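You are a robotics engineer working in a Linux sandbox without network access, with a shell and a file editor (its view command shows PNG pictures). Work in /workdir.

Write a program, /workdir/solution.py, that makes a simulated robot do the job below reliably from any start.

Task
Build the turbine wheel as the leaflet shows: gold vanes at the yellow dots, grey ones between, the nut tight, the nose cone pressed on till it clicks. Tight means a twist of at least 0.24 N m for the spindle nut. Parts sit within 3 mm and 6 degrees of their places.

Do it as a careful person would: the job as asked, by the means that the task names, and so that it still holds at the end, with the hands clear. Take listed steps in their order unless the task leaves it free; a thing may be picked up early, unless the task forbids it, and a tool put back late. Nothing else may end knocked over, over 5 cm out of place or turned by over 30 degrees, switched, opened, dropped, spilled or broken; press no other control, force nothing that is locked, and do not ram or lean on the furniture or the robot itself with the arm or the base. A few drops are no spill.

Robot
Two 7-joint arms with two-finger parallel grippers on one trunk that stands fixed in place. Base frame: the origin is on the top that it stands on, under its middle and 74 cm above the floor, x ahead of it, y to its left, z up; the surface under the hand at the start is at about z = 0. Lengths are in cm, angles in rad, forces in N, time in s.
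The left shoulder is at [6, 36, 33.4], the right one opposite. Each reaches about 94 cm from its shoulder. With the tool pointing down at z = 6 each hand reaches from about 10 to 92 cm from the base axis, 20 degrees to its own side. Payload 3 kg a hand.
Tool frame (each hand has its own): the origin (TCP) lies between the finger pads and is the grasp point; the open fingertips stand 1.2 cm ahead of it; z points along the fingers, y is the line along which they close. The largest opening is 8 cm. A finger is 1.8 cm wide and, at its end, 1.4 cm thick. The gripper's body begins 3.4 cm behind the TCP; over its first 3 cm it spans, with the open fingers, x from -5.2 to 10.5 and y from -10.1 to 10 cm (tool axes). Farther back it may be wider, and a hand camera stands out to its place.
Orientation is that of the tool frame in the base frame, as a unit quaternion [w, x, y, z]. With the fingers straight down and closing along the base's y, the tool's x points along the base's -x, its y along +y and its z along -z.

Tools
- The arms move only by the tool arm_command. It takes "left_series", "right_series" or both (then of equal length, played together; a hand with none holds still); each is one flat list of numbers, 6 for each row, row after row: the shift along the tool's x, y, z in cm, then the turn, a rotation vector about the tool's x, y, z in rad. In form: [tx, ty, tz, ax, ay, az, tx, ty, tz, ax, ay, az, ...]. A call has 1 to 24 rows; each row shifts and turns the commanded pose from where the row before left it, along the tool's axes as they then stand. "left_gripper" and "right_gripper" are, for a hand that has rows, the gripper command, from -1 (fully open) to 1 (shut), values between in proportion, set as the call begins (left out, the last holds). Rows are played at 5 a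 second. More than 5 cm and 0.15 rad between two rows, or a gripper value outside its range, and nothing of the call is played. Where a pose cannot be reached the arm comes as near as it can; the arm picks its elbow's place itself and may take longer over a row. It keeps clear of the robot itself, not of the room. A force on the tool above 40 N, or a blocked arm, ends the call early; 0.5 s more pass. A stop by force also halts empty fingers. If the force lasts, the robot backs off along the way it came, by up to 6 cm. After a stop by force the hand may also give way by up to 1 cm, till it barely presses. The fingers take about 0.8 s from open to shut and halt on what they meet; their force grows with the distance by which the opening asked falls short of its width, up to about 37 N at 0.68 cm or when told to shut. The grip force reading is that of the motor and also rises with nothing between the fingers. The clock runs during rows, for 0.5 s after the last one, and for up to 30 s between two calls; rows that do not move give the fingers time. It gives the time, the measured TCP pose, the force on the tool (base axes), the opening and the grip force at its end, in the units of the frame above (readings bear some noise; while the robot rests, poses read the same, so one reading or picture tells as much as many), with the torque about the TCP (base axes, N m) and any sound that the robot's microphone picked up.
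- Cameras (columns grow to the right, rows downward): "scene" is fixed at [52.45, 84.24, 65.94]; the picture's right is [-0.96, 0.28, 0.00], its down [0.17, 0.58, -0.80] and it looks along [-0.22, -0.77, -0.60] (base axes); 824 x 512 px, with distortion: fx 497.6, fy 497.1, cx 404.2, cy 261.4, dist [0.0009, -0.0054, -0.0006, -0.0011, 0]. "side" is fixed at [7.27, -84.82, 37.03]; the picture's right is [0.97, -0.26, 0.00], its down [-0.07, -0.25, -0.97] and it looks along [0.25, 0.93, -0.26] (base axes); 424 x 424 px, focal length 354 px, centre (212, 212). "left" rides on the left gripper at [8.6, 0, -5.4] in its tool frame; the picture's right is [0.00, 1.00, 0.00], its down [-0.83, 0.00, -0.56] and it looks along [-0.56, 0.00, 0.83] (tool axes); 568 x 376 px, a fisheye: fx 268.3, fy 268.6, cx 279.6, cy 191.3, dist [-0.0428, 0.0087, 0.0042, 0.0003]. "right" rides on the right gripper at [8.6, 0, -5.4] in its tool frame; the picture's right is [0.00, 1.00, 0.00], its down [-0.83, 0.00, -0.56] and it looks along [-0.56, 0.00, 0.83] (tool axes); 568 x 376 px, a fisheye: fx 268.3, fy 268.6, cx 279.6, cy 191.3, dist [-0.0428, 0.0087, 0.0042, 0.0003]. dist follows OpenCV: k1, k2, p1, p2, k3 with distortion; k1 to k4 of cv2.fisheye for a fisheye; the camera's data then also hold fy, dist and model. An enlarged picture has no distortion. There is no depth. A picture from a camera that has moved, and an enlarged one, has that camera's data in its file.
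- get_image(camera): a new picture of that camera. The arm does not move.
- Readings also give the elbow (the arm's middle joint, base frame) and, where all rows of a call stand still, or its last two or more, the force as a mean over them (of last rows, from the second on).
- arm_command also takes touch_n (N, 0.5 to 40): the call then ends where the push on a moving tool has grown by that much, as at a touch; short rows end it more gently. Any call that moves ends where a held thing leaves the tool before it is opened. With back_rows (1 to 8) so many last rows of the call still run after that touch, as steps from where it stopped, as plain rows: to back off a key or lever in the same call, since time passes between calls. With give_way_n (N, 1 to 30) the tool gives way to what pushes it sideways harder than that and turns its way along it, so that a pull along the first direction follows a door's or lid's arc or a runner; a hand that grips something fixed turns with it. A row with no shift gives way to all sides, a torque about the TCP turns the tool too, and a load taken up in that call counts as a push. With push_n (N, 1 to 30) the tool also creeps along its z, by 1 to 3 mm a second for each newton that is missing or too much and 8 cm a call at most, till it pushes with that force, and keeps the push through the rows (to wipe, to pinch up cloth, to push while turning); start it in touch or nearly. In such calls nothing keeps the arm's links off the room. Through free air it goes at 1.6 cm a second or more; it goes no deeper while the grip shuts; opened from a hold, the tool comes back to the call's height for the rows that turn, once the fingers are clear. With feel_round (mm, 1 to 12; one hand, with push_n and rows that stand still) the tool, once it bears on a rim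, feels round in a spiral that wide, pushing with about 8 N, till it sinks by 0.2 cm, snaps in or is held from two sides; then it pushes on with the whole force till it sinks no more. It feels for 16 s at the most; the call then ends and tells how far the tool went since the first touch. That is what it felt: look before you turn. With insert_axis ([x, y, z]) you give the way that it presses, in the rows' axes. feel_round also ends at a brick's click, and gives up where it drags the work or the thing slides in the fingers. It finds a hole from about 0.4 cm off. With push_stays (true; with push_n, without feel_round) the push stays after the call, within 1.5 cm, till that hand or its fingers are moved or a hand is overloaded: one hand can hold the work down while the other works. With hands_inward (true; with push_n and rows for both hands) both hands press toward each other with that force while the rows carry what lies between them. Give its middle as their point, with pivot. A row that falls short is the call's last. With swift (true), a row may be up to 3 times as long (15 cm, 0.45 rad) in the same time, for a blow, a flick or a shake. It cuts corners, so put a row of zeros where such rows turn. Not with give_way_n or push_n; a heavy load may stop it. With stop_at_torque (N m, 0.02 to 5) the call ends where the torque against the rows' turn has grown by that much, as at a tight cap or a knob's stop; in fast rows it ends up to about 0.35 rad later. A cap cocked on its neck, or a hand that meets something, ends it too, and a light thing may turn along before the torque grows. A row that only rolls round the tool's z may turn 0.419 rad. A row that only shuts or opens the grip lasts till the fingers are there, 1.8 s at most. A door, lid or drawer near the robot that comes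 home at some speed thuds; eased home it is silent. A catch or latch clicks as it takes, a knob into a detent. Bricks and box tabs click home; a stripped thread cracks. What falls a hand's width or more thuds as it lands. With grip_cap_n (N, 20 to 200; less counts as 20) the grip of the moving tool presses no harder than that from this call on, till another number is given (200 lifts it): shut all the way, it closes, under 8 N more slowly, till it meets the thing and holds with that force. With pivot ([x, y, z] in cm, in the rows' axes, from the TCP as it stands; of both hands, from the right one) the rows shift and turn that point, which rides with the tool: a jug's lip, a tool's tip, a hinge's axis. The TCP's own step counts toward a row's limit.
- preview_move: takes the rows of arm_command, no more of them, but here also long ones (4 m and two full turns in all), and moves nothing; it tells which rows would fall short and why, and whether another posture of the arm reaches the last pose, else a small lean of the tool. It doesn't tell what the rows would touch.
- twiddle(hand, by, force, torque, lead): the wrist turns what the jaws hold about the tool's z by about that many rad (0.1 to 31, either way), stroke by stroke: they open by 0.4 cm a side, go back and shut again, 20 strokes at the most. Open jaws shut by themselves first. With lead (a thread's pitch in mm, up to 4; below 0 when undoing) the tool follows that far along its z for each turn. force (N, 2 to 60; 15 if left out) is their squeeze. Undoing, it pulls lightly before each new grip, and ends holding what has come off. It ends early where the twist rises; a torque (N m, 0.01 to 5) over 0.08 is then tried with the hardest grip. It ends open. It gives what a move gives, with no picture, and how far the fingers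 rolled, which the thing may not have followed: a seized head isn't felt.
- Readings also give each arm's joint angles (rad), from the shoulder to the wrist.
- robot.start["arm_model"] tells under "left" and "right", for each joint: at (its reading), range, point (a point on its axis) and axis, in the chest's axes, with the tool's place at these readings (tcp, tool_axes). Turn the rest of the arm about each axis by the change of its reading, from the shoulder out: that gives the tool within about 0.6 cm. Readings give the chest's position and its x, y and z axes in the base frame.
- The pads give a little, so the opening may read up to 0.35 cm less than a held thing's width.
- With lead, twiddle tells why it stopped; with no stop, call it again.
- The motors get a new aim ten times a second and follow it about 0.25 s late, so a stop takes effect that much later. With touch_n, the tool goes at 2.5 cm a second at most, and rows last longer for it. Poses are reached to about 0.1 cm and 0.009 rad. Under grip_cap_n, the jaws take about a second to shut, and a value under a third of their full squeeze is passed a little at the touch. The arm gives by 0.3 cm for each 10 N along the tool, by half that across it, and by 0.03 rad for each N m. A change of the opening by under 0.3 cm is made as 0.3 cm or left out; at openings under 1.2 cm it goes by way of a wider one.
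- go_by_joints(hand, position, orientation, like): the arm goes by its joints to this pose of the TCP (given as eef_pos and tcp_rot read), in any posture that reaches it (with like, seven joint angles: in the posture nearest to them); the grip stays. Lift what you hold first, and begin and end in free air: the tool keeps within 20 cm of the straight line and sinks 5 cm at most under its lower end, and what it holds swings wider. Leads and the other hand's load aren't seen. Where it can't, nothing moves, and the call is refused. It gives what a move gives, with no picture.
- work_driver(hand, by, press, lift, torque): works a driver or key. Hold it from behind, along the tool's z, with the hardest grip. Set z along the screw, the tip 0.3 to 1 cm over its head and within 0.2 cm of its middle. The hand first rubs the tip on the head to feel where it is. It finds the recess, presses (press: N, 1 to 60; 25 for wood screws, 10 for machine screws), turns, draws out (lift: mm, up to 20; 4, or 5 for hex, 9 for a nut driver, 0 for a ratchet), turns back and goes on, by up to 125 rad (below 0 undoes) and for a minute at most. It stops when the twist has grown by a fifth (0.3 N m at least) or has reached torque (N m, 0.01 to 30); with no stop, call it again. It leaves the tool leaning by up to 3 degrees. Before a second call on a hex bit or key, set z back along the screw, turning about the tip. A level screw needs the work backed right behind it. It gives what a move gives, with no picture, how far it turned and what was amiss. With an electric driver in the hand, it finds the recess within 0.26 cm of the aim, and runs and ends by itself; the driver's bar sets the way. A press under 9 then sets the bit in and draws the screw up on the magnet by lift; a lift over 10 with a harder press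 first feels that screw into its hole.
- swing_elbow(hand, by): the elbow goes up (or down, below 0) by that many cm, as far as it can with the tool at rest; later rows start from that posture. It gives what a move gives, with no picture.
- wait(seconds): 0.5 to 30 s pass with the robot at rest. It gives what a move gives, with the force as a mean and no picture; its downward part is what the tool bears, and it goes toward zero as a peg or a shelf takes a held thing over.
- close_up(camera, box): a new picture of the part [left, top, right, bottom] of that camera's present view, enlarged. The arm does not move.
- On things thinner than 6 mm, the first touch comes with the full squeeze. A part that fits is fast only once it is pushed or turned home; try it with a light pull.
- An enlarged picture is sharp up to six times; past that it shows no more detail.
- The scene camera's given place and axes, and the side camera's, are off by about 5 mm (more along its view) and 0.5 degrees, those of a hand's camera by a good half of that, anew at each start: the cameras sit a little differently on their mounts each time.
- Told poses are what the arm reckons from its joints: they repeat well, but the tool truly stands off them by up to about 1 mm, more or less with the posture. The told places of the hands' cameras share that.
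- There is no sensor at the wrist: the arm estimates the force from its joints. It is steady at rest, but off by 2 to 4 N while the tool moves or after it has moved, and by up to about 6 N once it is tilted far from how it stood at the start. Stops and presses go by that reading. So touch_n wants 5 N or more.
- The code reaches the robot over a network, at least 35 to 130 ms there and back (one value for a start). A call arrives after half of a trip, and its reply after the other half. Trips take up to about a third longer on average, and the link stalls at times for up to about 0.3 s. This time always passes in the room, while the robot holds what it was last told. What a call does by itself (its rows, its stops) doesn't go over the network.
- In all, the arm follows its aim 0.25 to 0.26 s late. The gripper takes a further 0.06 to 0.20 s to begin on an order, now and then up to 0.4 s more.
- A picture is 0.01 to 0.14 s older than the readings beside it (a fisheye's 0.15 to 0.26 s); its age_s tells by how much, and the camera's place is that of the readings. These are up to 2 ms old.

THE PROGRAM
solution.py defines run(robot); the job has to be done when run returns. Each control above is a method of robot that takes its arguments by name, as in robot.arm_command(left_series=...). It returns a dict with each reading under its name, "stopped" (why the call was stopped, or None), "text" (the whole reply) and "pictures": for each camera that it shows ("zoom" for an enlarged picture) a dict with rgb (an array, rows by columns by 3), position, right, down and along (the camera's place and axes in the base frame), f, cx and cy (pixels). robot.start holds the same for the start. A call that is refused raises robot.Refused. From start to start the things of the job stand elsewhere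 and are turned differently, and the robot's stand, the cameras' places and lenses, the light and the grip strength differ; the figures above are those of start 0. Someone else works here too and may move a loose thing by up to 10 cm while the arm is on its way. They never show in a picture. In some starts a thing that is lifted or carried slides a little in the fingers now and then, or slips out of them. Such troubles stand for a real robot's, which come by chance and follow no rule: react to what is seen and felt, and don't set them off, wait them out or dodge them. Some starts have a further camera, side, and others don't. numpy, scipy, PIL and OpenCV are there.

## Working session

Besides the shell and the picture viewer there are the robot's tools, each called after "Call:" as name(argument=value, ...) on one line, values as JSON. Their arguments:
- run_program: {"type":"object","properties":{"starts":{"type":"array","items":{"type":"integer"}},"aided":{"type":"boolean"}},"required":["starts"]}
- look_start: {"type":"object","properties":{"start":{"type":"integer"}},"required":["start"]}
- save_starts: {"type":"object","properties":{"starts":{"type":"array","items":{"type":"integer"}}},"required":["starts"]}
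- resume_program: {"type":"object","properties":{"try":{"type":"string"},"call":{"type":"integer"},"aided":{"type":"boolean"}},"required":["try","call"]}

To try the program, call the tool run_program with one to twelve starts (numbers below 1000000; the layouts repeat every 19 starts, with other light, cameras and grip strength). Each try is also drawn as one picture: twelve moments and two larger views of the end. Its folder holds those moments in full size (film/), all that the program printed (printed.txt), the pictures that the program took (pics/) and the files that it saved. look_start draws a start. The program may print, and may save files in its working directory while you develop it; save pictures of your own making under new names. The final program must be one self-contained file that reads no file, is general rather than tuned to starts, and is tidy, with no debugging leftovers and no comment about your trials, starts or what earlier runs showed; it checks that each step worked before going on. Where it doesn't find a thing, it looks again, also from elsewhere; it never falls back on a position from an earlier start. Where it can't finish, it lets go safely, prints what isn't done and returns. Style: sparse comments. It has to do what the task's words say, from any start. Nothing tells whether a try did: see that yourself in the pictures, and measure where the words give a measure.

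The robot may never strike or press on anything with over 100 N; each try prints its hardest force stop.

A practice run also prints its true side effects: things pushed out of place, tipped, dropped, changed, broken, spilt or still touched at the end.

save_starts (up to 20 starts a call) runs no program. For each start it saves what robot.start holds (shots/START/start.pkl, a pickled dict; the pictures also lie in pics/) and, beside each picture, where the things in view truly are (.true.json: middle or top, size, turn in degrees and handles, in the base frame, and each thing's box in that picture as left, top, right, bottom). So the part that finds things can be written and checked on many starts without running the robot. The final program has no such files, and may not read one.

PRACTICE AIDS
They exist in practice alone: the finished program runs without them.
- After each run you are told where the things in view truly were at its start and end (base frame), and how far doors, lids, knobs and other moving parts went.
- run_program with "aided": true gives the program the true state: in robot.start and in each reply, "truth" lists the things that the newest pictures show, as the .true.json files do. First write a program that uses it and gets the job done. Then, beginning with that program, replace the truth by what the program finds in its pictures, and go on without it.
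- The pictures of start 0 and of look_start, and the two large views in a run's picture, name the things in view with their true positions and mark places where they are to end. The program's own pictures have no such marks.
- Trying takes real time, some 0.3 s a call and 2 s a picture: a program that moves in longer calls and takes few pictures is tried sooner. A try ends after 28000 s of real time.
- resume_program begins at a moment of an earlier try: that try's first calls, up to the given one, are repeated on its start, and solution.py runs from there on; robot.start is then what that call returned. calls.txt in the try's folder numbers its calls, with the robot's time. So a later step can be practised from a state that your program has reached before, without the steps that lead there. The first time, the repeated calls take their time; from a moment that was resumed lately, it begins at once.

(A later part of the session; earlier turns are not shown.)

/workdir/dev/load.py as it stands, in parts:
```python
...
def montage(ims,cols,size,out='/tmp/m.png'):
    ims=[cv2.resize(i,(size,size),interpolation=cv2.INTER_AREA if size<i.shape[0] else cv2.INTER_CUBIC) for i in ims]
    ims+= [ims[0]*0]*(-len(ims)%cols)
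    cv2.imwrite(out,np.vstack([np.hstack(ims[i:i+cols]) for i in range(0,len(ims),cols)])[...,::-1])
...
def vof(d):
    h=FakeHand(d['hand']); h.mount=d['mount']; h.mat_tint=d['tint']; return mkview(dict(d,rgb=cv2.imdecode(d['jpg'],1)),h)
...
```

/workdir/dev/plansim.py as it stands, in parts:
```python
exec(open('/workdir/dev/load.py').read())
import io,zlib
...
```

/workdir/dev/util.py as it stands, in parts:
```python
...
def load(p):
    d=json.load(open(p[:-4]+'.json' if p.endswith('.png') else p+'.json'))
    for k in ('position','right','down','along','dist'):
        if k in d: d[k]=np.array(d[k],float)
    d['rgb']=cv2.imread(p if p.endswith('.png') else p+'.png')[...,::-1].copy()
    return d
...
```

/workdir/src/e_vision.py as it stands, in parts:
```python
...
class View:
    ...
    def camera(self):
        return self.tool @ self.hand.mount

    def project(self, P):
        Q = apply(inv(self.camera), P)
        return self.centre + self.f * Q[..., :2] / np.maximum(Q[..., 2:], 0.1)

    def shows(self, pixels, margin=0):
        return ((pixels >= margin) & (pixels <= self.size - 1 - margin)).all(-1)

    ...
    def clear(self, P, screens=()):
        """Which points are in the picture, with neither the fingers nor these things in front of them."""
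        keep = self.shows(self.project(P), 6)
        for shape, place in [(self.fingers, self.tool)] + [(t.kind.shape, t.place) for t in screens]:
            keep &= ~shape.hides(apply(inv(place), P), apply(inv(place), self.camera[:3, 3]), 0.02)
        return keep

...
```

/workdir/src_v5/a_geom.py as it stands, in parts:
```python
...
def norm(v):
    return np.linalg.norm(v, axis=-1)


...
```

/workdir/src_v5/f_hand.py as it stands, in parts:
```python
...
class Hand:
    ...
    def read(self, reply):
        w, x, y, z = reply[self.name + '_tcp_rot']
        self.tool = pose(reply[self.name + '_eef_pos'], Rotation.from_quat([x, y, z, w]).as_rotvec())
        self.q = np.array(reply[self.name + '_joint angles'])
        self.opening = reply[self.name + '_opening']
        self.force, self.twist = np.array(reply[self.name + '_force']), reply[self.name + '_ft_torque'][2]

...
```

View /workdir/runs/042_start71/film.png

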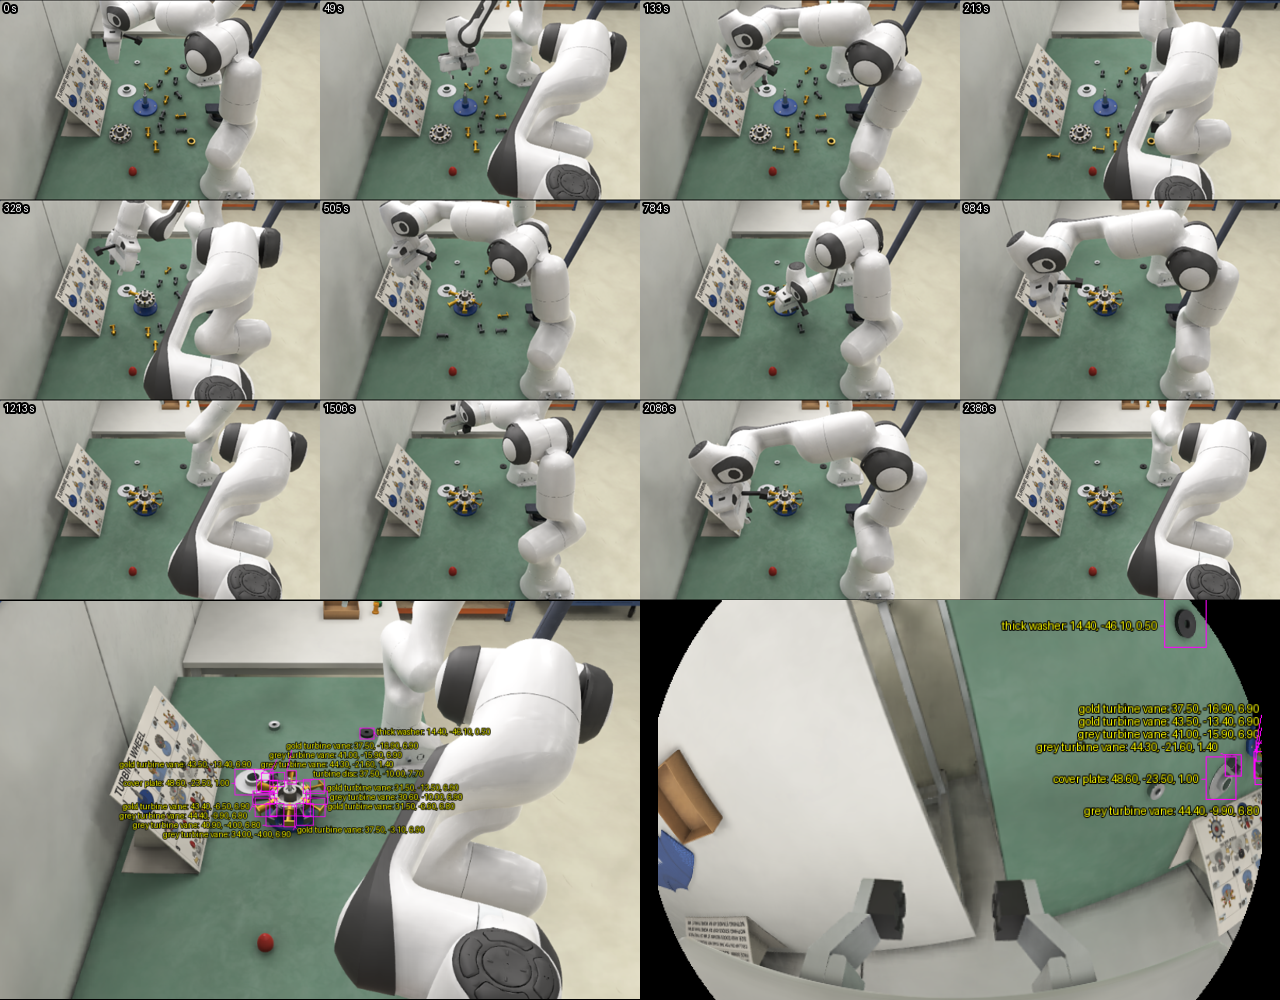

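```bash
cd /workdir; for r in 70 77 83; do echo $r; awk '/== screw_nut/{f=1} f{print} /== inspect/{if(f)exit}' runs/042_start$r/trace.txt | cut -c1-330 | grep -v "view\|fit\|locate" | sed 's/{.*}//' | head -20; done; awk '/t=69[0-9]/{f=1} f{print} /t=7[3-9][0-9]/{exit}' runs/042_start71/trace.txt | cut -c1-200 | head -50
```

```text
70
== screw_nut ['left'] cpu 93
  t=1046 l arm_com  -> [32.48  5.07 13.34] F[-0.5 -0.3  0.8] M-0.04 o=4.34 g=0.1  
  t=1111 l twiddle  -> [32.46  5.05 12.71] F[ 0.1 -0.3  0. ] M0.04 o=5.46 g=0.0  
  t=1176 l twiddle  -> [32.52  5.03 12.37] F[ 0.1  0.2 -0.6] M-0.02 o=5.46 g=0.1  
  t=1227 l twiddle  -> [32.54  5.03 12.33] F[ 0.8 -1.1  0.8] M0.02 o=5.43 g=0.1 STOP the twist at the wrist rose to the torque asked for 
  t=1228 l arm_com  -> [32.54  5.03 12.32] F[ 0.8 -1.   0.7] M0.02 o=4.34 g=0.0  
  t=1231 l arm_com  -> [32.56  5.04 12.34] F[-0.5 -0.2  0.6] M-0.1 o=4.34 g=0.1  
  t=1232 l arm_com  -> [32.56  5.03 12.33] F[0.1 1.6 1.2] M-0.06 o=4.34 g=0.0  
  t=1233 l arm_com  -> [32.52  5.03 12.33] F[-2.   1.5  1.7] M-0.08 o=3.56 g=30.3  
  t=1235 l arm_com  -> [32.52  5.05 12.34] F[ 0.2  0.5 -1.1] M0.18 o=3.51 g=29.9  
  t=1237 l arm_com  -> [32.52  5.05 12.33] F[ 0.3  0.6 -1.2] M0.07 o=4.32 g=0.0  
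  t=1238 l arm_com  -> [32.53  5.05 12.33] F[0.8 0.  0.3] M-0.14 o=4.32 g=0.1  
  t=1239 l arm_com  -> [32.51  5.05 12.33] F[-0.5 -0.7  0.6] M-0.11 o=3.56 g=29.7  
  t=1242 l arm_com  -> [32.53  5.07 12.34] F[0.1 0.1 1.2] M0.03 o=3.51 g=30.3  
  t=1243 l arm_com  -> [32.53  5.07 12.34] F[0.4 0.  1.1] M-0.11 o=4.32 g=0.0  
  t=1244 l arm_com  -> [32.54  5.08 12.33] F[-0.8 -0.4  1.1] M-0.12 o=4.32 g=0.1  
  t=1245 l arm_com  -> [32.51  5.07 12.34] F[-2.4  2.9  3. ] M-0.15 o=3.56 g=30.0  
  t=1248 l arm_com  -> [32.52  5.03 12.34] F[0.2 0.9 1.1] M0.03 o=3.51 g=29.3  
  t=1249 l arm_com  -> [32.52  5.03 12.33] F[0.3 1.  1.1] M-0.1 o=4.32 g=0.1  
  t=1250 l arm_com  -> [32.48  5.01 17.55] F[-0.6  0.   0.5] M-0.27 o=4.32 g=0.0  
77
== screw_nut ['left'] cpu 45
  t=681 l arm_com  -> [37.51 -0.02 13.32] F[ 1.1 -0.9  0.6] M0.11 o=4.34 g=0.0  
  t=746 l twiddle  -> [37.49  0.06 12.77] F[ 2.  -3.  -0.5] M0.03 o=5.45 g=0.1  
  t=809 l twiddle  -> [37.5  -0.01 12.23] F[ 0.9 -1.5  0.5] M0.08 o=5.45 g=0.1  
  t=834 l twiddle  -> [37.49  0.03 12.13] F[ 0.9 -0.9  1.1] M0.13 o=5.45 g=0.0 STOP the twist at the wrist rose to the torque asked for 
  t=835 l arm_com  -> [37.49  0.03 12.13] F[ 0.9 -0.9  1. ] M0.13 o=4.34 g=0.0  
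  t=840 l arm_com  -> [37.49  0.02 12.32] F[ 1.4 -1.6  1.8] M0.01 o=4.34 g=0.1  
  t=840 l arm_com  -> [37.51  0.05 12.31] F[ 1.3 -2.  -0.1] M0.07 o=4.34 g=0.0  
  t=842 l arm_com  -> [37.5   0.05 12.31] F[ 1.4 -2.3  0.1] M0.14 o=3.58 g=25.1  
  t=844 l arm_com  -> [37.51  0.   12.31] F[ 1.  -1.9  0.8] M0.24 o=3.55 g=24.2  
  t=845 l arm_com  -> [37.51  0.   12.31] F[ 1.4 -1.9  0.2] M0.14 o=4.34 g=0.1  
  t=846 l arm_com  -> [37.5  -0.01 12.3 ] F[ 0.3 -1.2  0.3] M0.15 o=4.34 g=0.1  
  t=848 l arm_com  -> [37.51 -0.01 12.3 ] F[ 0.5 -1.3  0.3] M0.2 o=3.58 g=24.9  
  t=850 l arm_com  -> [37.52  0.04 12.3 ] F[ 0.8 -1.   1.2] M0.34 o=3.55 g=24.5  
  t=851 l arm_com  -> [37.52  0.04 12.3 ] F[ 1.5 -1.5  0.8] M0.17 o=4.34 g=0.1  
  t=852 l arm_com  -> [37.49  0.01 12.29] F[ 0.7 -1.5  0.8] M0.07 o=4.34 g=0.0  
  t=853 l arm_com  -> [37.51  0.02 12.29] F[ 1.7 -1.1  0.8] M0.01 o=3.58 g=24.8  
  t=856 l arm_com  -> [37.52  0.03 12.3 ] F[ 0.5 -0.9  2.6] M0.37 o=3.55 g=25.1  
  t=857 l arm_com  -> [37.52  0.03 12.29] F[ 0.7 -1.   2.3] M0.23 o=4.34 g=0.0  
  t=858 l arm_com  -> [37.51  0.04 17.48] F[ 1.1 -1.2  1. ] M0.1 o=4.34 g=0.1  
83
== screw_nut ['left'] cpu 137
  t=1239 l arm_com  -> [27.49  0.   13.33] F[-0.3 -1.3  0.4] M-0.15 o=4.35 g=0.1  
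  t=1305 l twiddle  -> [27.53 -0.02 12.88] F[ 0.1 -0.7  0.1] M-0.02 o=5.46 g=0.1  
  t=1369 l twiddle  -> [27.53 -0.01 12.49] F[ 0.7 -1.6  1.6] M-0.08 o=5.46 g=0.0  
  t=1405 l twiddle  -> [27.54 -0.01 12.44] F[-0.1 -1.7 -0.5] M-0.04 o=5.46 g=0.1 STOP the twist at the wrist rose to the torque asked for 
  t=1406 l arm_com  -> [27.54 -0.01 12.42] F[-0.1 -1.7 -0.5] M-0.04 o=4.37 g=0.1  
  t=1408 l arm_com  -> [27.5   0.02 12.34] F[ 0.2 -1.1 -0.3] M-0.1 o=4.37 g=0.1  
  t=1409 l arm_com  -> [27.48  0.03 12.32] F[-0.2 -2.5  0.5] M-0.08 o=4.37 g=0.0  
  t=1410 l arm_com  -> [27.5   0.03 12.32] F[-0.2 -2.2  1.1] M-0.17 o=3.57 g=29.8  
  t=1412 l arm_com  -> [27.51  0.07 12.32] F[ 1.  -3.   0.2] M0.19 o=3.55 g=29.1  
  t=1413 l arm_com  -> [27.51  0.07 12.31] F[ 1.2 -3.  -0.2] M0.0 o=4.35 g=0.1  
  t=1414 l arm_com  -> [27.49  0.07 12.31] F[-0.5 -1.8 -0.7] M0.01 o=4.35 g=0.0  
  t=1416 l arm_com  -> [27.5   0.07 12.3 ] F[-0.4 -1.9 -0.5] M0.03 o=3.57 g=30.5  
  t=1418 l arm_com  -> [27.51  0.05 12.3 ] F[-1.3 -1.3 -0.5] M0.26 o=3.55 g=29.5  
  t=1419 l arm_com  -> [27.51  0.06 12.3 ] F[ 0.  -1.3 -0.9] M0.07 o=4.35 g=0.0  
  t=1420 l arm_com  -> [27.49  0.06 12.29] F[ 0.3 -1.3 -0.5] M-0.13 o=4.35 g=0.1  
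  t=1422 l arm_com  -> [27.5   0.06 12.29] F[ 0.6 -1.4 -0.4] M-0.07 o=3.57 g=30.0  
  t=1424 l arm_com  -> [27.53  0.06 12.28] F[-0.2 -1.4  0.3] M-0.07 o=3.55 g=29.2  
  t=1425 l arm_com  -> [27.52  0.06 12.27] F[-0.2 -1.4  0.1] M-0.1 o=4.35 g=0.0  
  t=1426 l arm_com  -> [27.48  0.02 17.56] F[ 1.  -1.8 -0.2] M-0.05 o=4.35 g=0.1  
  t=691 l go_by_j {} -> [66.75  8.69 82.45] F[1.3 1.2 0. ] M-0.18 o=3.91 g=0.2  
  t=693 l go_by_j {} -> [ 32.88 -37.85  30.96] F[ 0.   1.6 -1.3] M0.05 o=3.91 g=0.1  
  t=694 l go_by_j {} -> [ 39.77 -35.18  10.1 ] F[-1.7  2.3 -0.4] M0.31 o=3.91 g=0.0  
  t=696 l wait {'seconds': 0.5} -> [ 39.77 -35.17  10.05] F[-2.5  2.  -1.1] M0.29 o=3.91 g=0.0  
 view 64 f=932 tool-aim [-0.018 -0.07  -0.051  0.004  0.003  0.002]
   locate grey vane score 0.91 off [-0.033 -0.064 -0.007  0.001 -0.001 -0.027]
  t=696 l arm_com {} -> [ 40.01 -35.21  10.05] F[-1.8  1.  -1.4] M0.09 o=3.91 g=0.1  
  t=698 l arm_com {} -> [ 40.02 -35.15   6.03] F[-1.9  1.7 -1.6] M0.23 o=3.91 g=0.0  
  t=700 l arm_com {'touch_n': 8} -> [ 40.   -35.19   1.97] F[-0.9  2.1 -0.9] M0.33 o=3.91 g=0.1  
  t=701 l arm_com {'left_gripper': 1.0} -> [ 40.01 -35.2    1.99] F[-0.7  2.6 -0.4] M0.32 o=2.54 g=43.9  
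  t=703 l arm_com {} -> [ 39.93 -35.13   9.97] F[-0.5 -0.3 -2.9] M0.11 o=2.54 g=44.3  
== fit_in ['left'] cpu 81
  go left cost 0.39 q [ 0.822  0.279 -0.02   2.323  0.011  0.539 -1.3  ] park [0]
  t=705 l go_by_j {} -> [ 45.13 -20.98  21.1 ] F[-0.6  1.4 -1. ] M0.17 o=0.0 g=33.1 STOP stopped (left hand): the held thing left the tool; the commanded pose is now the measured one HEARD thud
!! SETBACK stopped (left hand): the held thing left the tool; the commanded pose is now the measured one
!! SETBACK the grey vane slipped out of the fingers
== inspect [] cpu 81
== seat_view ['grey vane'] cpu 81
  go left cost 0.39 q [ 0.819 -0.103 -0.023  2.607  0.378  0.401 -0.85 ] park [0]
  t=708 l go_by_j {} -> [39.43  1.84 21.69] F[-0.1  1.5 -1.4] M0.08 o=0.0 g=33.0  
  t=709 l wait {'seconds': 0.5} -> [39.43  1.8  21.67] F[-0.1  1.5 -1.5] M0.08 o=0.0 g=33.9  
 view 65 f=534 tool-aim [ 0.012 -0.02   0.017 -0.     0.004 -0.003]
   fit disc score 0.81 off [-0.032 -0.051  0.012  0.002  0.001  0.009]
   locate grey vane score 0.25 off [-0.051  0.03  -0.076 -0.008 -0.     0.012]
== seat_view ['grey vane'] cpu 81
  go left cost 0.36 q [ 0.688  0.2   -0.017  2.111  0.34   0.976 -2.175] park [0]
  t=712 l go_by_j {} -> [46.07 -1.05 21.68] F[-0.6  1.6 -1.2] M0.19 o=0.0 g=33.3  
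  t=713 l wait {'seconds': 0.5} -> [46.06 -1.04 21.71] F[-0.9  1.9 -1.3] M0.21 o=0.0 g=32.8  
 view 66 f=529 tool-aim [-0.05  -0.03  -0.005  0.002  0.002 -0.001]
   fit disc score 0.77 off [-0.047 -0.041  0.013  0.002 -0.001  0.009]
   locate grey vane score 0.17 off [-0.003 -0.003  0.069  0.013 -0.019  0.019]
## ASTRAY []
!! SETBACK the grey vane is not in its seat
  go left cost 0.33 q [ 0.925 -0.423  0.     2.5   -0.22   0.725 -2.6  ] park [0]
  t=744 l go_by_j {} -> [35.76 -0.88 37.84] F[ 0.   0.9 -2.5] M-0.09 o=0.0 g=33.1  
```

```bash
cd /workdir; grep -n "twiddle" runs/042_start70/calls.txt runs/042_start83/calls.txt runs/042_start77/calls.txt| cut -c1-260; ls dev; ls; grep -l "nut" dev/*.py
```

```text
runs/042_start70/calls.txt:729:729 1111.4 s twiddle
runs/042_start70/calls.txt:730:730 1175.5 s twiddle
runs/042_start70/calls.txt:731:731 1226.9 s twiddle
runs/042_start83/calls.txt:864:864 1305.3 s twiddle
runs/042_start83/calls.txt:865:865 1369.4 s twiddle
runs/042_start83/calls.txt:866:866 1404.9 s twiddle
runs/042_start77/calls.txt:548:548 745.7 s twiddle
runs/042_start77/calls.txt:549:549 808.7 s twiddle
runs/042_start77/calls.txt:550:550 834.5 s twiddle
a.png
base0.py
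drop.py
ed.py
exp_base.py
f1.py
f2.py
f3.py
f4.py
f5.py
fitdev.py
hops.py
hops2.py
hops3.py
hops4.py
lay.py
layouts.pkl
layouts.png
load.py
m0.png
m1.png
m2.png
mk.sh
mont.py
nut.png
plansim.py
rep.py
resume.py
t1.py
t_survey.py
told.png
tool.png
trace.py
util.py
dev
pics
runs
shots
solution.py
src
src_v1
src_v2
src_v3
src_v4
src_v5
start0
dev/f4.py
dev/f5.py
dev/rep.py
dev/trace.py
```

```bash
cd /workdir; cat > solution.py <<'EOF'
import numpy as np
def run(robot):
    H='left'
    def nut():
        r=robot.get_image(camera=H)
        return [(t.get('name'),t.get('centre') or t.get('middle'),t.get('yaw')) for t in r.get('truth',[]) if 'nut' in t.get('name','')]
    print(nut())
    for i in range(8):
        r=robot.twiddle(hand=H,by=3,force=40,torque=0.28,lead=1.75)
        print(i,r['time'],r[H+'_eef_pos'],r['stopped'],nut()); 
        if i in (0,7): print(r['text'][:900])
    for tq in (0.35,0.45,0.6):
        r=robot.twiddle(hand=H,by=3,force=60,torque=tq,lead=1.75)
        print(tq,r['time'],r[H+'_eef_pos'],r['stopped'],r.get('heard'),nut()); 
EOF
```

```text
(no output)
```

Call:
resume_program(try="042_start70", call=730, aided=true)

```text
start 70: the program ran to its end; ended at 1370 s after 23 calls; force stops 0; side effects: none; picture: runs/043_start70/film.png
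truly, at the start (base frame, cm): brass sleeve middle [39.7, 12.7, 0.8], turned -29.0 degrees; turbine disc middle [52.7, 37.5, 2.1], turned 115.0 degrees; gold turbine vane middle [10.9, 17.9, 1.1], turned 115.0 degrees; grey turbine vane middle [24.9, 15.9, 1.1], turned 112.0 degrees; gold turbine vane middle [25.0, 27.5, 1.1], turned 76.0 degrees; grey turbine vane middle [36.6, 23.3, 1.1], turned 80.0 degrees; gold turbine vane middle [31.9, 31.5, 1.1], turned 111.0 degrees; grey turbine vane middle [19.8, 34.6, 1.1], turned 92.0 degrees; gold turbine vane middle [15.0, -3.9, 1.1], turned -179.0 degrees; grey turbine vane middle [22.3, -11.0, 1.1], turned -55.0 degrees; gold turbine vane middle [39.3, -7.7, 1.1], turned -127.0 degrees; grey turbine vane middle [24.8, -24.7, 1.1], turned -87.0 degrees; gold turbine vane middle [14.4, -15.8, 1.1], turned 179.0 degrees; grey turbine vane middle [30.9, -19.3, 1.1], turned -112.0 degrees; cover plate middle [44.7, -32.6, 1.0], turned -98.0 degrees; thick washer middle [21.7, 2.4, 0.5], turned 38.0 degrees
truly, at the end (base frame, cm): brass sleeve middle [32.5, 5.0, 4.8], turned -33.0 degrees; turbine disc middle [32.5, 5.0, 7.6], turned 89.0 degrees; gold turbine vane middle [26.7, 8.6, 6.9], turned 149.0 degrees; grey turbine vane middle [25.7, 5.2, 6.9], turned 179.0 degrees; gold turbine vane middle [38.5, 8.3, 6.9], turned 29.0 degrees; grey turbine vane middle [36.0, 10.9, 6.9], turned 59.0 degrees; gold turbine vane middle [32.7, 11.8, 6.9], turned 89.0 degrees; grey turbine vane middle [29.2, 11.0, 6.9], turned 119.0 degrees; gold turbine vane middle [38.3, 1.5, 6.9], turned -31.0 degrees; grey turbine vane middle [39.3, 4.9, 6.9], turned -1.0 degrees; gold turbine vane middle [32.3, -1.8, 6.9], turned -91.0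 degrees; grey turbine vane middle [28.9, -0.8, 6.9], turned -121.0 degrees; gold turbine vane middle [26.5, 1.7, 6.9], turned -151.0 degrees; grey turbine vane middle [35.8, -1.0, 6.9], turned -61.0 degrees; cover plate middle [32.6, 5.0, 9.0], turned -47.0 degrees; thick washer middle [32.5, 5.0, 10.4], turned 3.0 degrees
 1200.0 [32.51, 5.01, 12.29] None []
time: 1200.0
left_eef_pos: [32.51, 5.01, 12.29]
left_tcp_rot: [-0.004, 0.932, -0.362, -0.003]
left_force: [-0.5, -0.6, 1.0]
left_mean force: [-0.42, -0.61, 1.04]
left_ft_torque: [0.03, -0.05, -0.09]
left_opening: 5.46
left_finger_force: 0.1
left_joint angles: [0.391, 0.028, 0.466, 2.698, -0.04, 0.428, -2.986]
left_elbow: [12.21, 29.41, 64.81]
right_eef_pos: [19.18, -84.96, 36.09]
right_tcp_rot: [0.069, 0.145, 0.986, -0.036]
right_force: [1.5, -0.6, 2.1]
right_mean force: [1.55, -0.63, 2.01]
right_ft_torque: [0.15, 0.02, -0.07]
right_opening: 8.01
right_finger_force: 0.2
right_joint angles: [-0.262, -0.394, -0.991, 2.251, -0.284, 1.0, -0.805]
right_elbow: [-3.52, -40.62, 64.3]
chest position: [0.01, 0.0, 33.4]
chest axes: [[1.0, 0.0, 0.0], [0.0, 1.0, 0.0], [0.0, 0.0, 1.0]]
fingers rolled: 3.002
strokes: 3
1 1223.2 [32.5, 4.92, 12.35] the twist at the wrist rose to the torque asked for []
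2 1236.5 [32.48, 4.93, 12.35] the twist at the wrist rose to the torque asked for []
3 1249.0 [32.5, 4.96, 12.35] the twist at the wrist rose to the torque asked for []
4 1261.5 [32.52, 4.98, 12.34] the twist at the wrist rose to the torque asked for []
5 1274.4 [32.51, 4.97, 12.34] the twist at the wrist rose to the torque asked for []
6 1286.9 [32.51, 4.97, 12.34] the twist at the wrist rose to the torque asked for []
7 1299.4 [32.51, 4.97, 12.34] the twist at the wrist rose to the torque asked for []
time: 1299.4
left_eef_pos: [32.51, 4.97, 12.34]
left_tcp_rot: [-0.001, 0.922, 0.388, 0.002]
left_force: [-0.2, -1.0, 1.7]
left_mean force: [-0.23, -1.12, 1.7]
left_ft_torque: [0.1, -0.17, -0.15]
left_opening: 5.46
left_finger_force: 0.1
left_joint angles: [0.419, 0.023, 0.44, 2.704, -0.033, 0.417, -1.454]
left_elbow: [12.11, 29.48, 64.8]
right_eef_pos: [19.18, -84.96, 36.09]
right_tcp_rot: [0.069, 0.145, 0.986, -0.036]
right_force: [1.8, -0.8, 2.2]
right_mean force: [1.74, -0.65, 2.17]
right_ft_torque: [0.16, 0.07, -0.08]
right_opening: 8.01
right_finger_force: 0.1
right_joint angles: [-0.262, -0.394, -0.991, 2.251, -0.284, 1.0, -0.805]
right_elbow: [-3.52, -40.62, 64.3]
chest position: [0.01, 0.0, 33.4]
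chest axes: [[1.0, 0.0, 0.0], [0.0, 1.0, 0.0], [0.0, 0.0, 1.0]]
fingers rolled: 0.017
strokes: 2
stopped: the twist at the wrist rose to the torque asked for
0.35 1328.4 [32.51, 4.91, 12.34] the twist at the wrist rose to the torque asked for None []
0.45 1349.2 [32.5, 4.97, 12.38] None None []
0.6 1370.0 [32.5, 4.98, 12.38] None None []
```

```bash
cd /workdir; cat > solution.py <<'EOF'
import numpy as np
def run(robot):
    H='left'
    def tw(by,force,tq):
        r=robot.twiddle(hand=H,by=by,force=force,torque=tq,lead=1.75)
        print(by,force,tq,r['time'],r[H+'_eef_pos'][2],(r['stopped'] or '')[:50],r.get('fingers rolled'),r.get('strokes'),r.get('heard')); return r
    for tq in (0.2,0.12,0.085,0.05,0.03): tw(2,40,tq)
    for i in range(14):
        r=tw(2,40,0.1)
        if r['stopped']: break
    for tq in (0.1,0.15,0.15,0.2,0.2,0.24,0.24,0.28,0.28,0.32,0.32,0.36,0.36,0.4,0.4): tw(2,40,tq)
EOF
```

```text
(no output)
```

Call:
resume_program(try="042_start70", call=729)

```text
start 70: the program ran to its end; ended at 1583 s after 24 calls; force stops 0; side effects: none; picture: runs/044_start70/film.png
truly, at the start (base frame, cm): brass sleeve middle [39.7, 12.7, 0.8], turned -29.0 degrees; turbine disc middle [52.7, 37.5, 2.1], turned 115.0 degrees; gold turbine vane middle [10.9, 17.9, 1.1], turned 115.0 degrees; grey turbine vane middle [24.9, 15.9, 1.1], turned 112.0 degrees; gold turbine vane middle [25.0, 27.5, 1.1], turned 76.0 degrees; grey turbine vane middle [36.6, 23.3, 1.1], turned 80.0 degrees; gold turbine vane middle [31.9, 31.5, 1.1], turned 111.0 degrees; grey turbine vane middle [19.8, 34.6, 1.1], turned 92.0 degrees; gold turbine vane middle [15.0, -3.9, 1.1], turned -179.0 degrees; grey turbine vane middle [22.3, -11.0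, 1.1], turned -55.0 degrees; gold turbine vane middle [39.3, -7.7, 1.1], turned -127.0 degrees; grey turbine vane middle [24.8, -24.7, 1.1], turned -87.0 degrees; gold turbine vane middle [14.4, -15.8, 1.1], turned 179.0 degrees; grey turbine vane middle [30.9, -19.3, 1.1], turned -112.0 degrees; cover plate middle [44.7, -32.6, 1.0], turned -98.0 degrees; thick washer middle [21.7, 2.4, 0.5], turned 38.0 degrees
truly, at the end (base frame, cm): brass sleeve middle [32.5, 5.0, 4.8], turned -33.0 degrees; turbine disc middle [32.5, 5.0, 7.6], turned 89.0 degrees; gold turbine vane middle [26.6, 8.6, 6.9], turned 149.0 degrees; grey turbine vane middle [25.6, 5.2, 6.9], turned 179.0 degrees; gold turbine vane middle [38.5, 8.3, 6.9], turned 29.0 degrees; grey turbine vane middle [36.0, 10.9, 6.9], turned 59.0 degrees; gold turbine vane middle [32.6, 11.9, 6.9], turned 89.0 degrees; grey turbine vane middle [29.2, 11.0, 6.9], turned 119.0 degrees; gold turbine vane middle [38.4, 1.5, 6.9], turned -31.0 degrees; grey turbine vane middle [39.4, 4.9, 6.9], turned -1.0 degrees; gold turbine vane middle [32.4, -1.8, 6.9], turned -91.0 degrees; grey turbine vane middle [29.0, -0.8, 6.9], turned -121.0 degrees; gold turbine vane middle [26.5, 1.7, 6.9], turned -151.0 degrees; grey turbine vane middle [35.8, -1.0, 6.9], turned -61.0 degrees; cover plate middle [32.6, 5.0, 9.0], turned -48.0 degrees; thick washer middle [32.5, 5.0, 10.4], turned 2.0 degrees
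2 40 0.2 1134.0 12.69  2.007 2 None
2 40 0.12 1156.3 12.57  2.007 2 None
2 40 0.085 1188.7 12.51  2.007 3 None
2 40 0.05 1209.5 12.47 the twist at the wrist rose to the torque asked fo 0.227 2 None
2 40 0.03 1224.0 12.46 the twist at the wrist rose to the torque asked fo 0.401 2 None
2 40 0.1 1247.4 12.41  2.007 3 None
2 40 0.1 1262.9 12.35  2.007 2 None
2 40 0.1 1285.8 12.25  2.007 2 None
2 40 0.1 1319.4 12.24 the twist at the wrist rose to the torque asked fo 1.85 3 None
2 40 0.1 1342.0 12.24  2.007 2 None
2 40 0.15 1364.8 12.2  2.007 3 None
2 40 0.15 1388.0 12.19 the twist at the wrist rose to the torque asked fo 0.75 3 None
2 40 0.2 1400.6 12.18 the twist at the wrist rose to the torque asked fo 0.035 2 None
2 40 0.2 1413.0 12.16 the twist at the wrist rose to the torque asked fo 0.017 2 None
2 40 0.24 1425.5 12.15 the twist at the wrist rose to the torque asked fo 0.017 2 None
2 40 0.24 1438.2 12.16 the twist at the wrist rose to the torque asked fo 0.0 2 None
2 40 0.28 1461.0 12.18 the twist at the wrist rose to the torque asked fo 0.524 3 None
2 40 0.28 1473.6 12.17 the twist at the wrist rose to the torque asked fo 0.017 2 None
2 40 0.32 1486.0 12.17 the twist at the wrist rose to the torque asked fo 0.017 2 None
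2 40 0.32 1498.6 12.16 the twist at the wrist rose to the torque asked fo 0.017 2 None
2 40 0.36 1511.9 12.16 the twist at the wrist rose to the torque asked fo 0.017 2 None
2 40 0.36 1531.7 12.15 the twist at the wrist rose to the torque asked fo 0.017 2 None
2 40 0.4 1550.1 12.3  2.007 2 None
2 40 0.4 1583.3 12.28  2.007 4 None
```

```bash
cd /workdir; cat dev/load.py; grep -n "detect 6[7-9]\|detect 7[0-9]" runs/042_start71/trace.txt | cut -c1-200; grep -n -B12 "not where it was" runs/042_start71/trace.txt | cut -c1-170 | head -30
```

```text
import glob,pickle,re,sys,time,json
for f in sorted(glob.glob('/workdir/src/*.py')): exec(compile(open(f).read(),f,'exec'))
np.set_printoptions(precision=3,suppress=True,linewidth=190)
class FakeHand:
    def __init__(s,name): s.name=name; s.mount=MOUNT; s.mat_tint=None; s.load=None
def mkview(d,hand):
    hand.tool=hand.aim=d['tool']; hand.opening=d['opening']; R=d['tool'][:3,:3]@MOUNT[:3,:3]
    return View(dict(rgb=d['rgb'],f=d['f'],cx=d['centre'][0],cy=d['centre'][1],right=R[:,0],down=R[:,1],along=R[:,2]),hand)
def views_of(run):
    hands={n:FakeHand(n) for n in('left','right')}
    D=pickle.load(open(f'/workdir/runs/{run}/views.pkl','rb'))
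    return [mkview(d,hands[d['hand']]) for d in D],hands,D
def montage(ims,cols,size,out='/tmp/m.png'):
    ims=[cv2.resize(i,(size,size),interpolation=cv2.INTER_AREA if size<i.shape[0] else cv2.INTER_CUBIC) for i in ims]
    ims+= [ims[0]*0]*(-len(ims)%cols)
    cv2.imwrite(out,np.vstack([np.hstack(ims[i:i+cols]) for i in range(0,len(ims),cols)])[...,::-1])
def draw(v,thing,im=None,screens=(),col=(255,0,0),sc=1):
    im=np.ascontiguousarray(v.rgb.copy()) if im is None else im
    P,_=v.exposed(thing.kind.shape,thing.place,screens)
    for u in v.project(apply(thing.place,P)):
        u=(u+0.5)*sc-0.5
        cv2.circle(im,(int(u[0]*16),int(u[1]*16)),14,col,-1,cv2.LINE_AA,4)
    return im
L=pickle.load(open('/workdir/dev/layouts.pkl','rb'))
def truth(s):
    return json.load(open(f'/workdir/shots/{s%19}/pics/000_scene.true.json'))['things']
def vof(d):
    h=FakeHand(d['hand']); h.mount=d['mount']; h.mat_tint=d['tint']; return mkview(dict(d,rgb=cv2.imdecode(d['jpg'],1)),h)
KIND={k.name:k for k in (STAND,)+ORDER}
def show(run,idx,cols=4,size=380,which=-1):
    D=pickle.load(open(f'/workdir/runs/{run}/views.pkl','rb')); ims=[]
    for i in idx:
        v=vof(D[i]); im=np.ascontiguousarray(v.rgb.copy())
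        for f in D[i]['fits'] if which is None else D[i]['fits'][which:][:1]: draw(v,Thing(KIND[f[1]],f[3]),im)
        cv2.putText(im,str(i),(5,25),0,0.8,(255,255,0),2); ims.append(im)
    montage(ims,cols,size)
def state(run,t):
    import io,zlib
    class Rob:
        class Refused(Exception): pass
    S=pickle.load(open(f'/workdir/runs/{run}/states.pkl','rb')); k=min(S,key=lambda x:abs(x-t))
    C=[Rob(),STAND,*ORDER,*PARKS]+[g for k in ORDER for g in k.grips]
    class U(pickle.Unpickler):
        def persistent_load(s,i): return globals()[i] if isinstance(i,str) else C[i]
    return U(io.BytesIO(zlib.decompress(S[k]))).load()
734:   detect 67 [('cover plate', 48.7, -23.4), ('grey vane', 29.5, 5.1), ('grey vane', 41.1, -17.6), ('grey vane', 45.0, -10.8)]
739:   detect 68 [('cover plate', 48.7, -23.5), ('grey vane', 29.9, -28.5), ('grey vane', 20.2, -30.8)]
848:   detect 77 [('nose cone', 41.8, 29.7), ('grey vane', 44.0, 14.0), ('grey vane', 59.9, 9.2, 'FALLEN'), ('grey vane', 44.7, -13.8)]
931-   locate grey vane score 0.22 off [-0.     0.526  0.838 -0.088  0.005 -0.01 ]
932-   locate grey vane score 0.30 off [-0.002  1.576 -0.195  0.238  0.042  0.011]
933-   locate grey vane score 0.43 off [-0.002  0.031 -0.671 -0.152  0.047  0.025]
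934-   locate grey vane score 0.20 off [-0.003  0.632 -0.587 -0.198  0.012 -0.008]
935-   locate grey vane score 0.44 off [ 0.001  0.896  1.31   0.324 -0.039  0.   ]
936-   locate grey vane score 0.57 off [-0.003 -0.515 -0.12  -0.153 -0.014 -0.054]
937-   locate grey vane score 0.23 off [-0.001 -0.71  -0.873 -0.087 -0.005  0.009]
938-   locate grey vane score 0.35 off [-0.001 -1.027  0.182  0.275 -0.04  -0.006]
939-   locate grey vane score 0.41 off [-0.009 -0.37   0.414 -0.146 -0.04  -0.005]
940-   locate grey vane score 0.20 off [-0.    -0.954  0.688 -0.15   0.005  0.017]
941-   locate grey vane score 0.44 off [ 0.    -0.131 -1.205  0.324  0.039  0.   ]
942-   locate grey vane score 0.64 off [ 0.994  0.678 -0.002  0.001  0.     0.04 ]
943:!! SETBACK the grey vane is not where it was
--
1864-   locate grey vane score 0.21 off [-0.002  0.713 -0.797  0.026 -0.007 -0.002]
1865-   locate grey vane score 0.24 off [-0.001  0.273 -1.126  0.157 -0.003 -0.015]
1866-   locate grey vane score 0.56 off [-0.002 -0.411 -0.107 -0.068  0.029 -0.048]
1867-   locate grey vane score 0.24 off [ 0.001 -0.7   -0.814 -0.126  0.007  0.007]
1868-   locate grey vane score 0.23 off [ 0.001 -1.068 -0.041 -0.038 -0.013  0.013]
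1869-   locate grey vane score 0.44 off [ 0.004 -1.28  -0.401 -0.104  0.013 -0.045]
1870-   locate grey vane score 0.21 off [-0.005 -1.067  0.551 -0.172 -0.011  0.013]
1871-   locate grey vane score 0.24 off [-0.001  0.085  1.129  0.161  0.002  0.017]
1872-   locate grey vane score 0.55 off [ 0.001 -0.99   1.148 -0.111 -0.004  0.006]
1873-   locate grey vane score 0.22 off [-0.001  0.079  1.202 -0.087  0.006  0.016]
1874-   locate grey vane score 0.24 off [-0.     1.047 -0.123 -0.004 -0.018 -0.009]
1875-   locate grey vane score 0.64 off [ 1.16  -0.77  -0.001  0.     0.    -0.046]
1876:!! SETBACK the grey vane is not where it was
```

```bash
cd /workdir; cat > /tmp/a.py <<'EOF'
exec(open('/workdir/dev/load.py').read())
D=pickle.load(open('/workdir/runs/042_start71/views.pkl','rb'))
P=np.array([44.3,-21.6,1.4]); ims=[]
for i,d in enumerate(D):
    if i<65 or i>130: continue
    v=vof(d); u=v.project(P)
    if v.shows(u,40) and v.clear(P[None]).all():
        s=v.f/norm(P-v.camera[:3,3]); h=int(8*s)
        im=cv2.getRectSubPix(v.rgb,(2*h,2*h),tuple(map(float,u))); im=cv2.resize(im,(300,300),interpolation=cv2.INTER_CUBIC)
        cv2.putText(im,f'{i} {s:.0f}',(5,20),0,0.6,(255,255,0),2); ims.append(im)
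print(len(ims)); montage(ims[:12],4,300)
EOF
python3 /tmp/a.py; grep -n "== take" runs/042_start71/trace.txt | tail -5 | cut -c1-150
```

```text
23
786:== take [('grey vane', 'left', array([29.455,  5.108]), 0.0, 2.6)] cpu 130
824:== take [('grey vane', 'left', array([ 20.202, -30.824]), 0.5, 5.5)] cpu 131
852:== take [('grey vane', 'left', array([43.997, 14.003]), 0.0, 2.6)] cpu 135
887:== take [('grey vane', 'left', array([59.943,  9.195]), 0.3, 2.15)] cpu 136
1816:== take [('grey vane', 'right', array([59.869,  9.126]), 0.3, 2.14)] cpu 729
```

View /tmp/m.png

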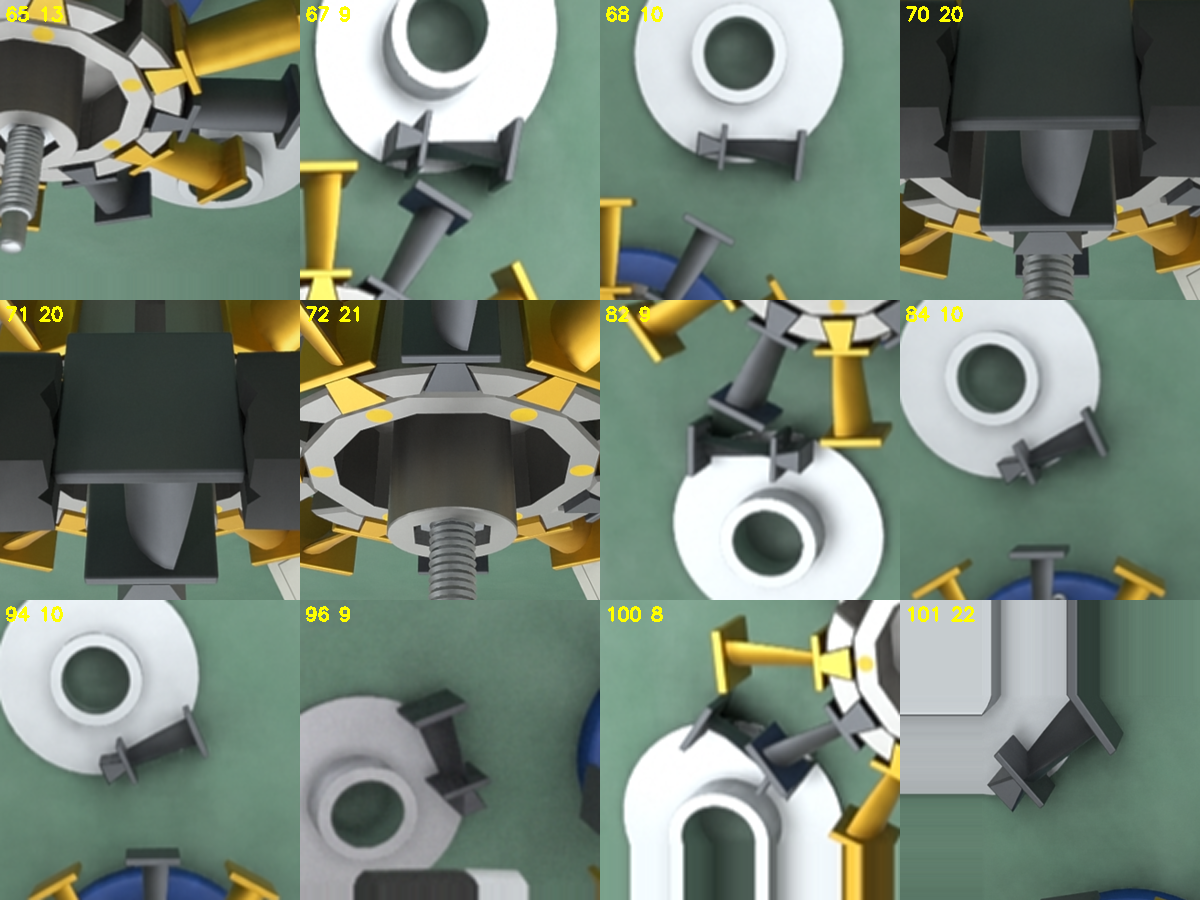

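```bash
cd /workdir; awk '/t=1[2-9][0-9] /{f=1} f{print} /t=2[5-9][0-9] /{exit}' runs/042_start74/trace.txt | grep -v "view [0-9]* f=\|wait\|## state\|make_room\|locate sleeve score 0.[0-5]" | cut -c1-190 | awk '/sleeve/{f=1} f{print}' | head -70
```

```text
== fetch ['sleeve'] cpu 24
!! SETBACK the sleeve is out of reach
  go left cost 0.36 q [ 1.094 -0.96   0.007  2.692  0.024  1.789  0.05 ] park [0]
  t=160 l go_by_j {} -> [13.91 19.18 37.78] F[ 3.   1.7 -0.3] M0.28 o=3.95 g=0.1  
   detect 17 [('gold vane', 31.4, 25.2), ('gold vane', 23.6, 11.2), ('gold vane', 37.4, 25.5), ('nose cone', 35.4, 33.7), ('sleeve', 11.0, 24.4), ('grey vane', 32.2, 15.9), ('grey vane', 18.
== fetch ['sleeve'] cpu 27
== take [('sleeve', 'right', array([11.001, 24.408]), 0.9, 3.8)] cpu 29
  t=166 r arm_com {'right_gripper': -0.2749999999999999} -> [ 21.41 -82.35  45.81] F[-0.3 -0.8 -2. ] M-0.1 o=5.09 g=0.1  
  go right cost 2.71 q [1.384 0.488 0.051 2.136 1.994 0.551 0.6  ] park [8]
  t=169 l go_by_j {} -> [38.84 44.86 40.92] F[-0.5 -0.6 -1.2] M0.27 o=3.95 g=0.1  
  t=173 l go_by_j {} -> [ 1.87 85.39 43.15] F[ 1.   0.1 -1.8] M0.16 o=3.95 g=0.0  
  t=175 r go_by_j {} -> [ 53.87 -61.37  38.51] F[ 0.2  0.  -1.7] M0.01 o=5.09 g=0.1  
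  t=178 r go_by_j {} -> [ 63.71 -23.7   30.93] F[ 0.7  1.8 -1.6] M0.02 o=5.09 g=0.2  
  t=181 r go_by_j {} -> [10.93 24.42  9.61] F[ 1.4  2.3 -0.5] M0.33 o=5.09 g=0.1  
   locate sleeve score 0.87 off [-0.061  0.005  0.004  0.    -0.     0.069]
  t=184 r arm_com {} -> [10.95 24.37  9.66] F[ 0.7  1.6 -1.4] M0.17 o=5.09 g=0.0  
  t=185 r arm_com {} -> [11.03 24.32  5.65] F[ 0.3  1.7 -0.5] M0.31 o=5.09 g=0.0  
  t=186 r arm_com {'touch_n': 8} -> [11.01 24.35  4.48] F[ 1.7  1.4 -0.5] M0.37 o=5.09 g=0.0  
  t=188 r arm_com {'right_gripper': 1.0} -> [11.01 24.35  4.48] F[ 1.6  1.4 -0.5] M0.36 o=0.0 g=30.3  
  t=189 r arm_com {'right_gripper': -0.2749999999999999} -> [11.01 24.35  4.48] F[ 1.6  1.4 -0.5] M0.36 o=5.05 g=0.1  
  t=191 r arm_com {} -> [10.99 24.34 12.4 ] F[ 1.4  1.1 -1.6] M0.19 o=5.05 g=0.1  
!! SETBACK the sleeve was missed by the fingers
  go left cost 0.71 q [ 1.094 -0.958  0.005  2.691  0.023  1.788  0.05 ] park [0]
  t=194 r go_by_j {} -> [ 63.14 -24.38  31.7 ] F[ 0.3  1.9 -1.3] M-0.02 o=5.05 g=0.0  
  t=198 r go_by_j {} -> [ 21.46 -82.35  45.76] F[ 0.   0.1 -1.4] M-0.09 o=5.05 g=0.0  
  t=201 l go_by_j {} -> [38.78 45.03 40.92] F[ 0.1  0.8 -1.2] M0.09 o=3.95 g=0.0  
  t=205 l go_by_j {} -> [14.01 19.2  37.8 ] F[ 2.5  0.4 -0.4] M0.45 o=3.95 g=0.1  
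   detect 19 [('gold vane', 23.6, 11.2), ('gold vane', 31.4, 25.2), ('gold vane', 37.4, 25.5), ('sleeve', 11.0, 24.4), ('nose cone', 35.4, 33.7), ('grey vane', 18.3, 24.1), ('grey vane', 32.
== fetch ['sleeve'] cpu 32
== take [('sleeve', 'left', array([11.005, 24.395]), 0.9, 3.8)] cpu 33
  t=211 l arm_com {'left_gripper': -0.2749999999999999} -> [14.03 19.19 37.8 ] F[ 2.5  0.4 -0.5] M0.46 o=5.13 g=0.0  
  go left cost 3.04 q [ 0.744 -0.033  0.375  2.962  0.058  1.111 -0.   ] park [0]
  t=213 l go_by_j {} -> [11.03 24.41  9.61] F[ 1.6 -1.6  0.5] M0.42 o=5.13 g=0.1  
   locate sleeve score 0.84 off [-0.081 -0.081 -0.001 -0.    -0.     0.112]
  t=216 l arm_com {} -> [11.14 24.36  9.58] F[ 1.6 -0.3 -1.8] M0.46 o=5.13 g=0.0  
  t=217 l arm_com {} -> [11.15 24.37  5.61] F[ 1.6 -1.  -0.2] M0.4 o=5.13 g=0.0  
  t=219 l arm_com {'touch_n': 8} -> [11.15 24.44  4.11] F[3.  0.1 0.3] M0.44 o=5.13 g=0.1  
  t=220 l arm_com {'left_gripper': 1.0} -> [11.15 24.44  4.11] F[2.9 0.1 0.3] M0.44 o=0.0 g=30.1  
  t=221 l arm_com {'left_gripper': -0.2749999999999999} -> [11.15 24.44  4.11] F[2.9 0.2 0.3] M0.44 o=5.05 g=0.0  
  t=223 l arm_com {} -> [11.08 24.38 12.14] F[ 1.  -0.7 -3.1] M0.12 o=5.05 g=0.1  
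!! SETBACK the sleeve was missed by the fingers
  go left cost 0.32 q [ 1.096 -0.957  0.002  2.69   0.02   1.787  0.05 ] park [0]
  t=225 l go_by_j {} -> [14.12 19.16 37.81] F[ 1.3 -0.4 -2.8] M0.14 o=5.05 g=0.1  
   detect 21 [('gold vane', 23.7, 11.2), ('gold vane', 31.4, 25.2), ('gold vane', 37.4, 25.5), ('nose cone', 35.4, 33.7), ('sleeve', 11.0, 24.4), ('grey vane', 32.3, 15.9), ('grey vane', 18.
== fetch ['sleeve'] cpu 36
== take [('sleeve', 'right', array([11.028, 24.392]), 0.9, 3.8)] cpu 38
  t=231 r arm_com {'right_gripper': -0.2749999999999999} -> [ 21.45 -82.35  45.76] F[-0.1  0.  -1.5] M-0.08 o=5.05 g=0.0  
  go right cost 3.20 q [1.081 0.523 0.37  2.117 1.96  0.431 0.525] park [4]
  t=235 l go_by_j {} -> [40.62 37.33 38.62] F[-0.7 -1.3 -1.1] M-0.08 o=5.05 g=0.1  
  t=238 l go_by_j {} -> [24.76 83.15 36.07] F[ 1.6 -0.9 -0.5] M0.06 o=5.05 g=0.0  
  t=240 r go_by_j {} -> [ 54.63 -61.56  38.54] F[ 0.3  0.3 -1.2] M-0.02 o=5.05 g=0.0  
  t=243 r go_by_j {} -> [ 64.71 -24.21  30.64] F[ 0.   2.2 -0.9] M-0.04 o=5.05 g=0.0  
  t=246 r go_by_j {} -> [10.99 24.36  9.63] F[ 1.7  1.3 -0.7] M0.25 o=5.05 g=0.1  
   locate sleeve score 0.88 off [-0.042  0.047  0.013  0.    -0.    -0.016]
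  t=249 r arm_com {} -> [10.96 24.35  9.63] F[ 1.7  1.2 -1. ] M0.24 o=5.05 g=0.1  
  t=250 r arm_com {} -> [11.1  24.35  5.61] F[ 1.8  2.  -0.8] M0.3 o=5.05 g=0.0  
```

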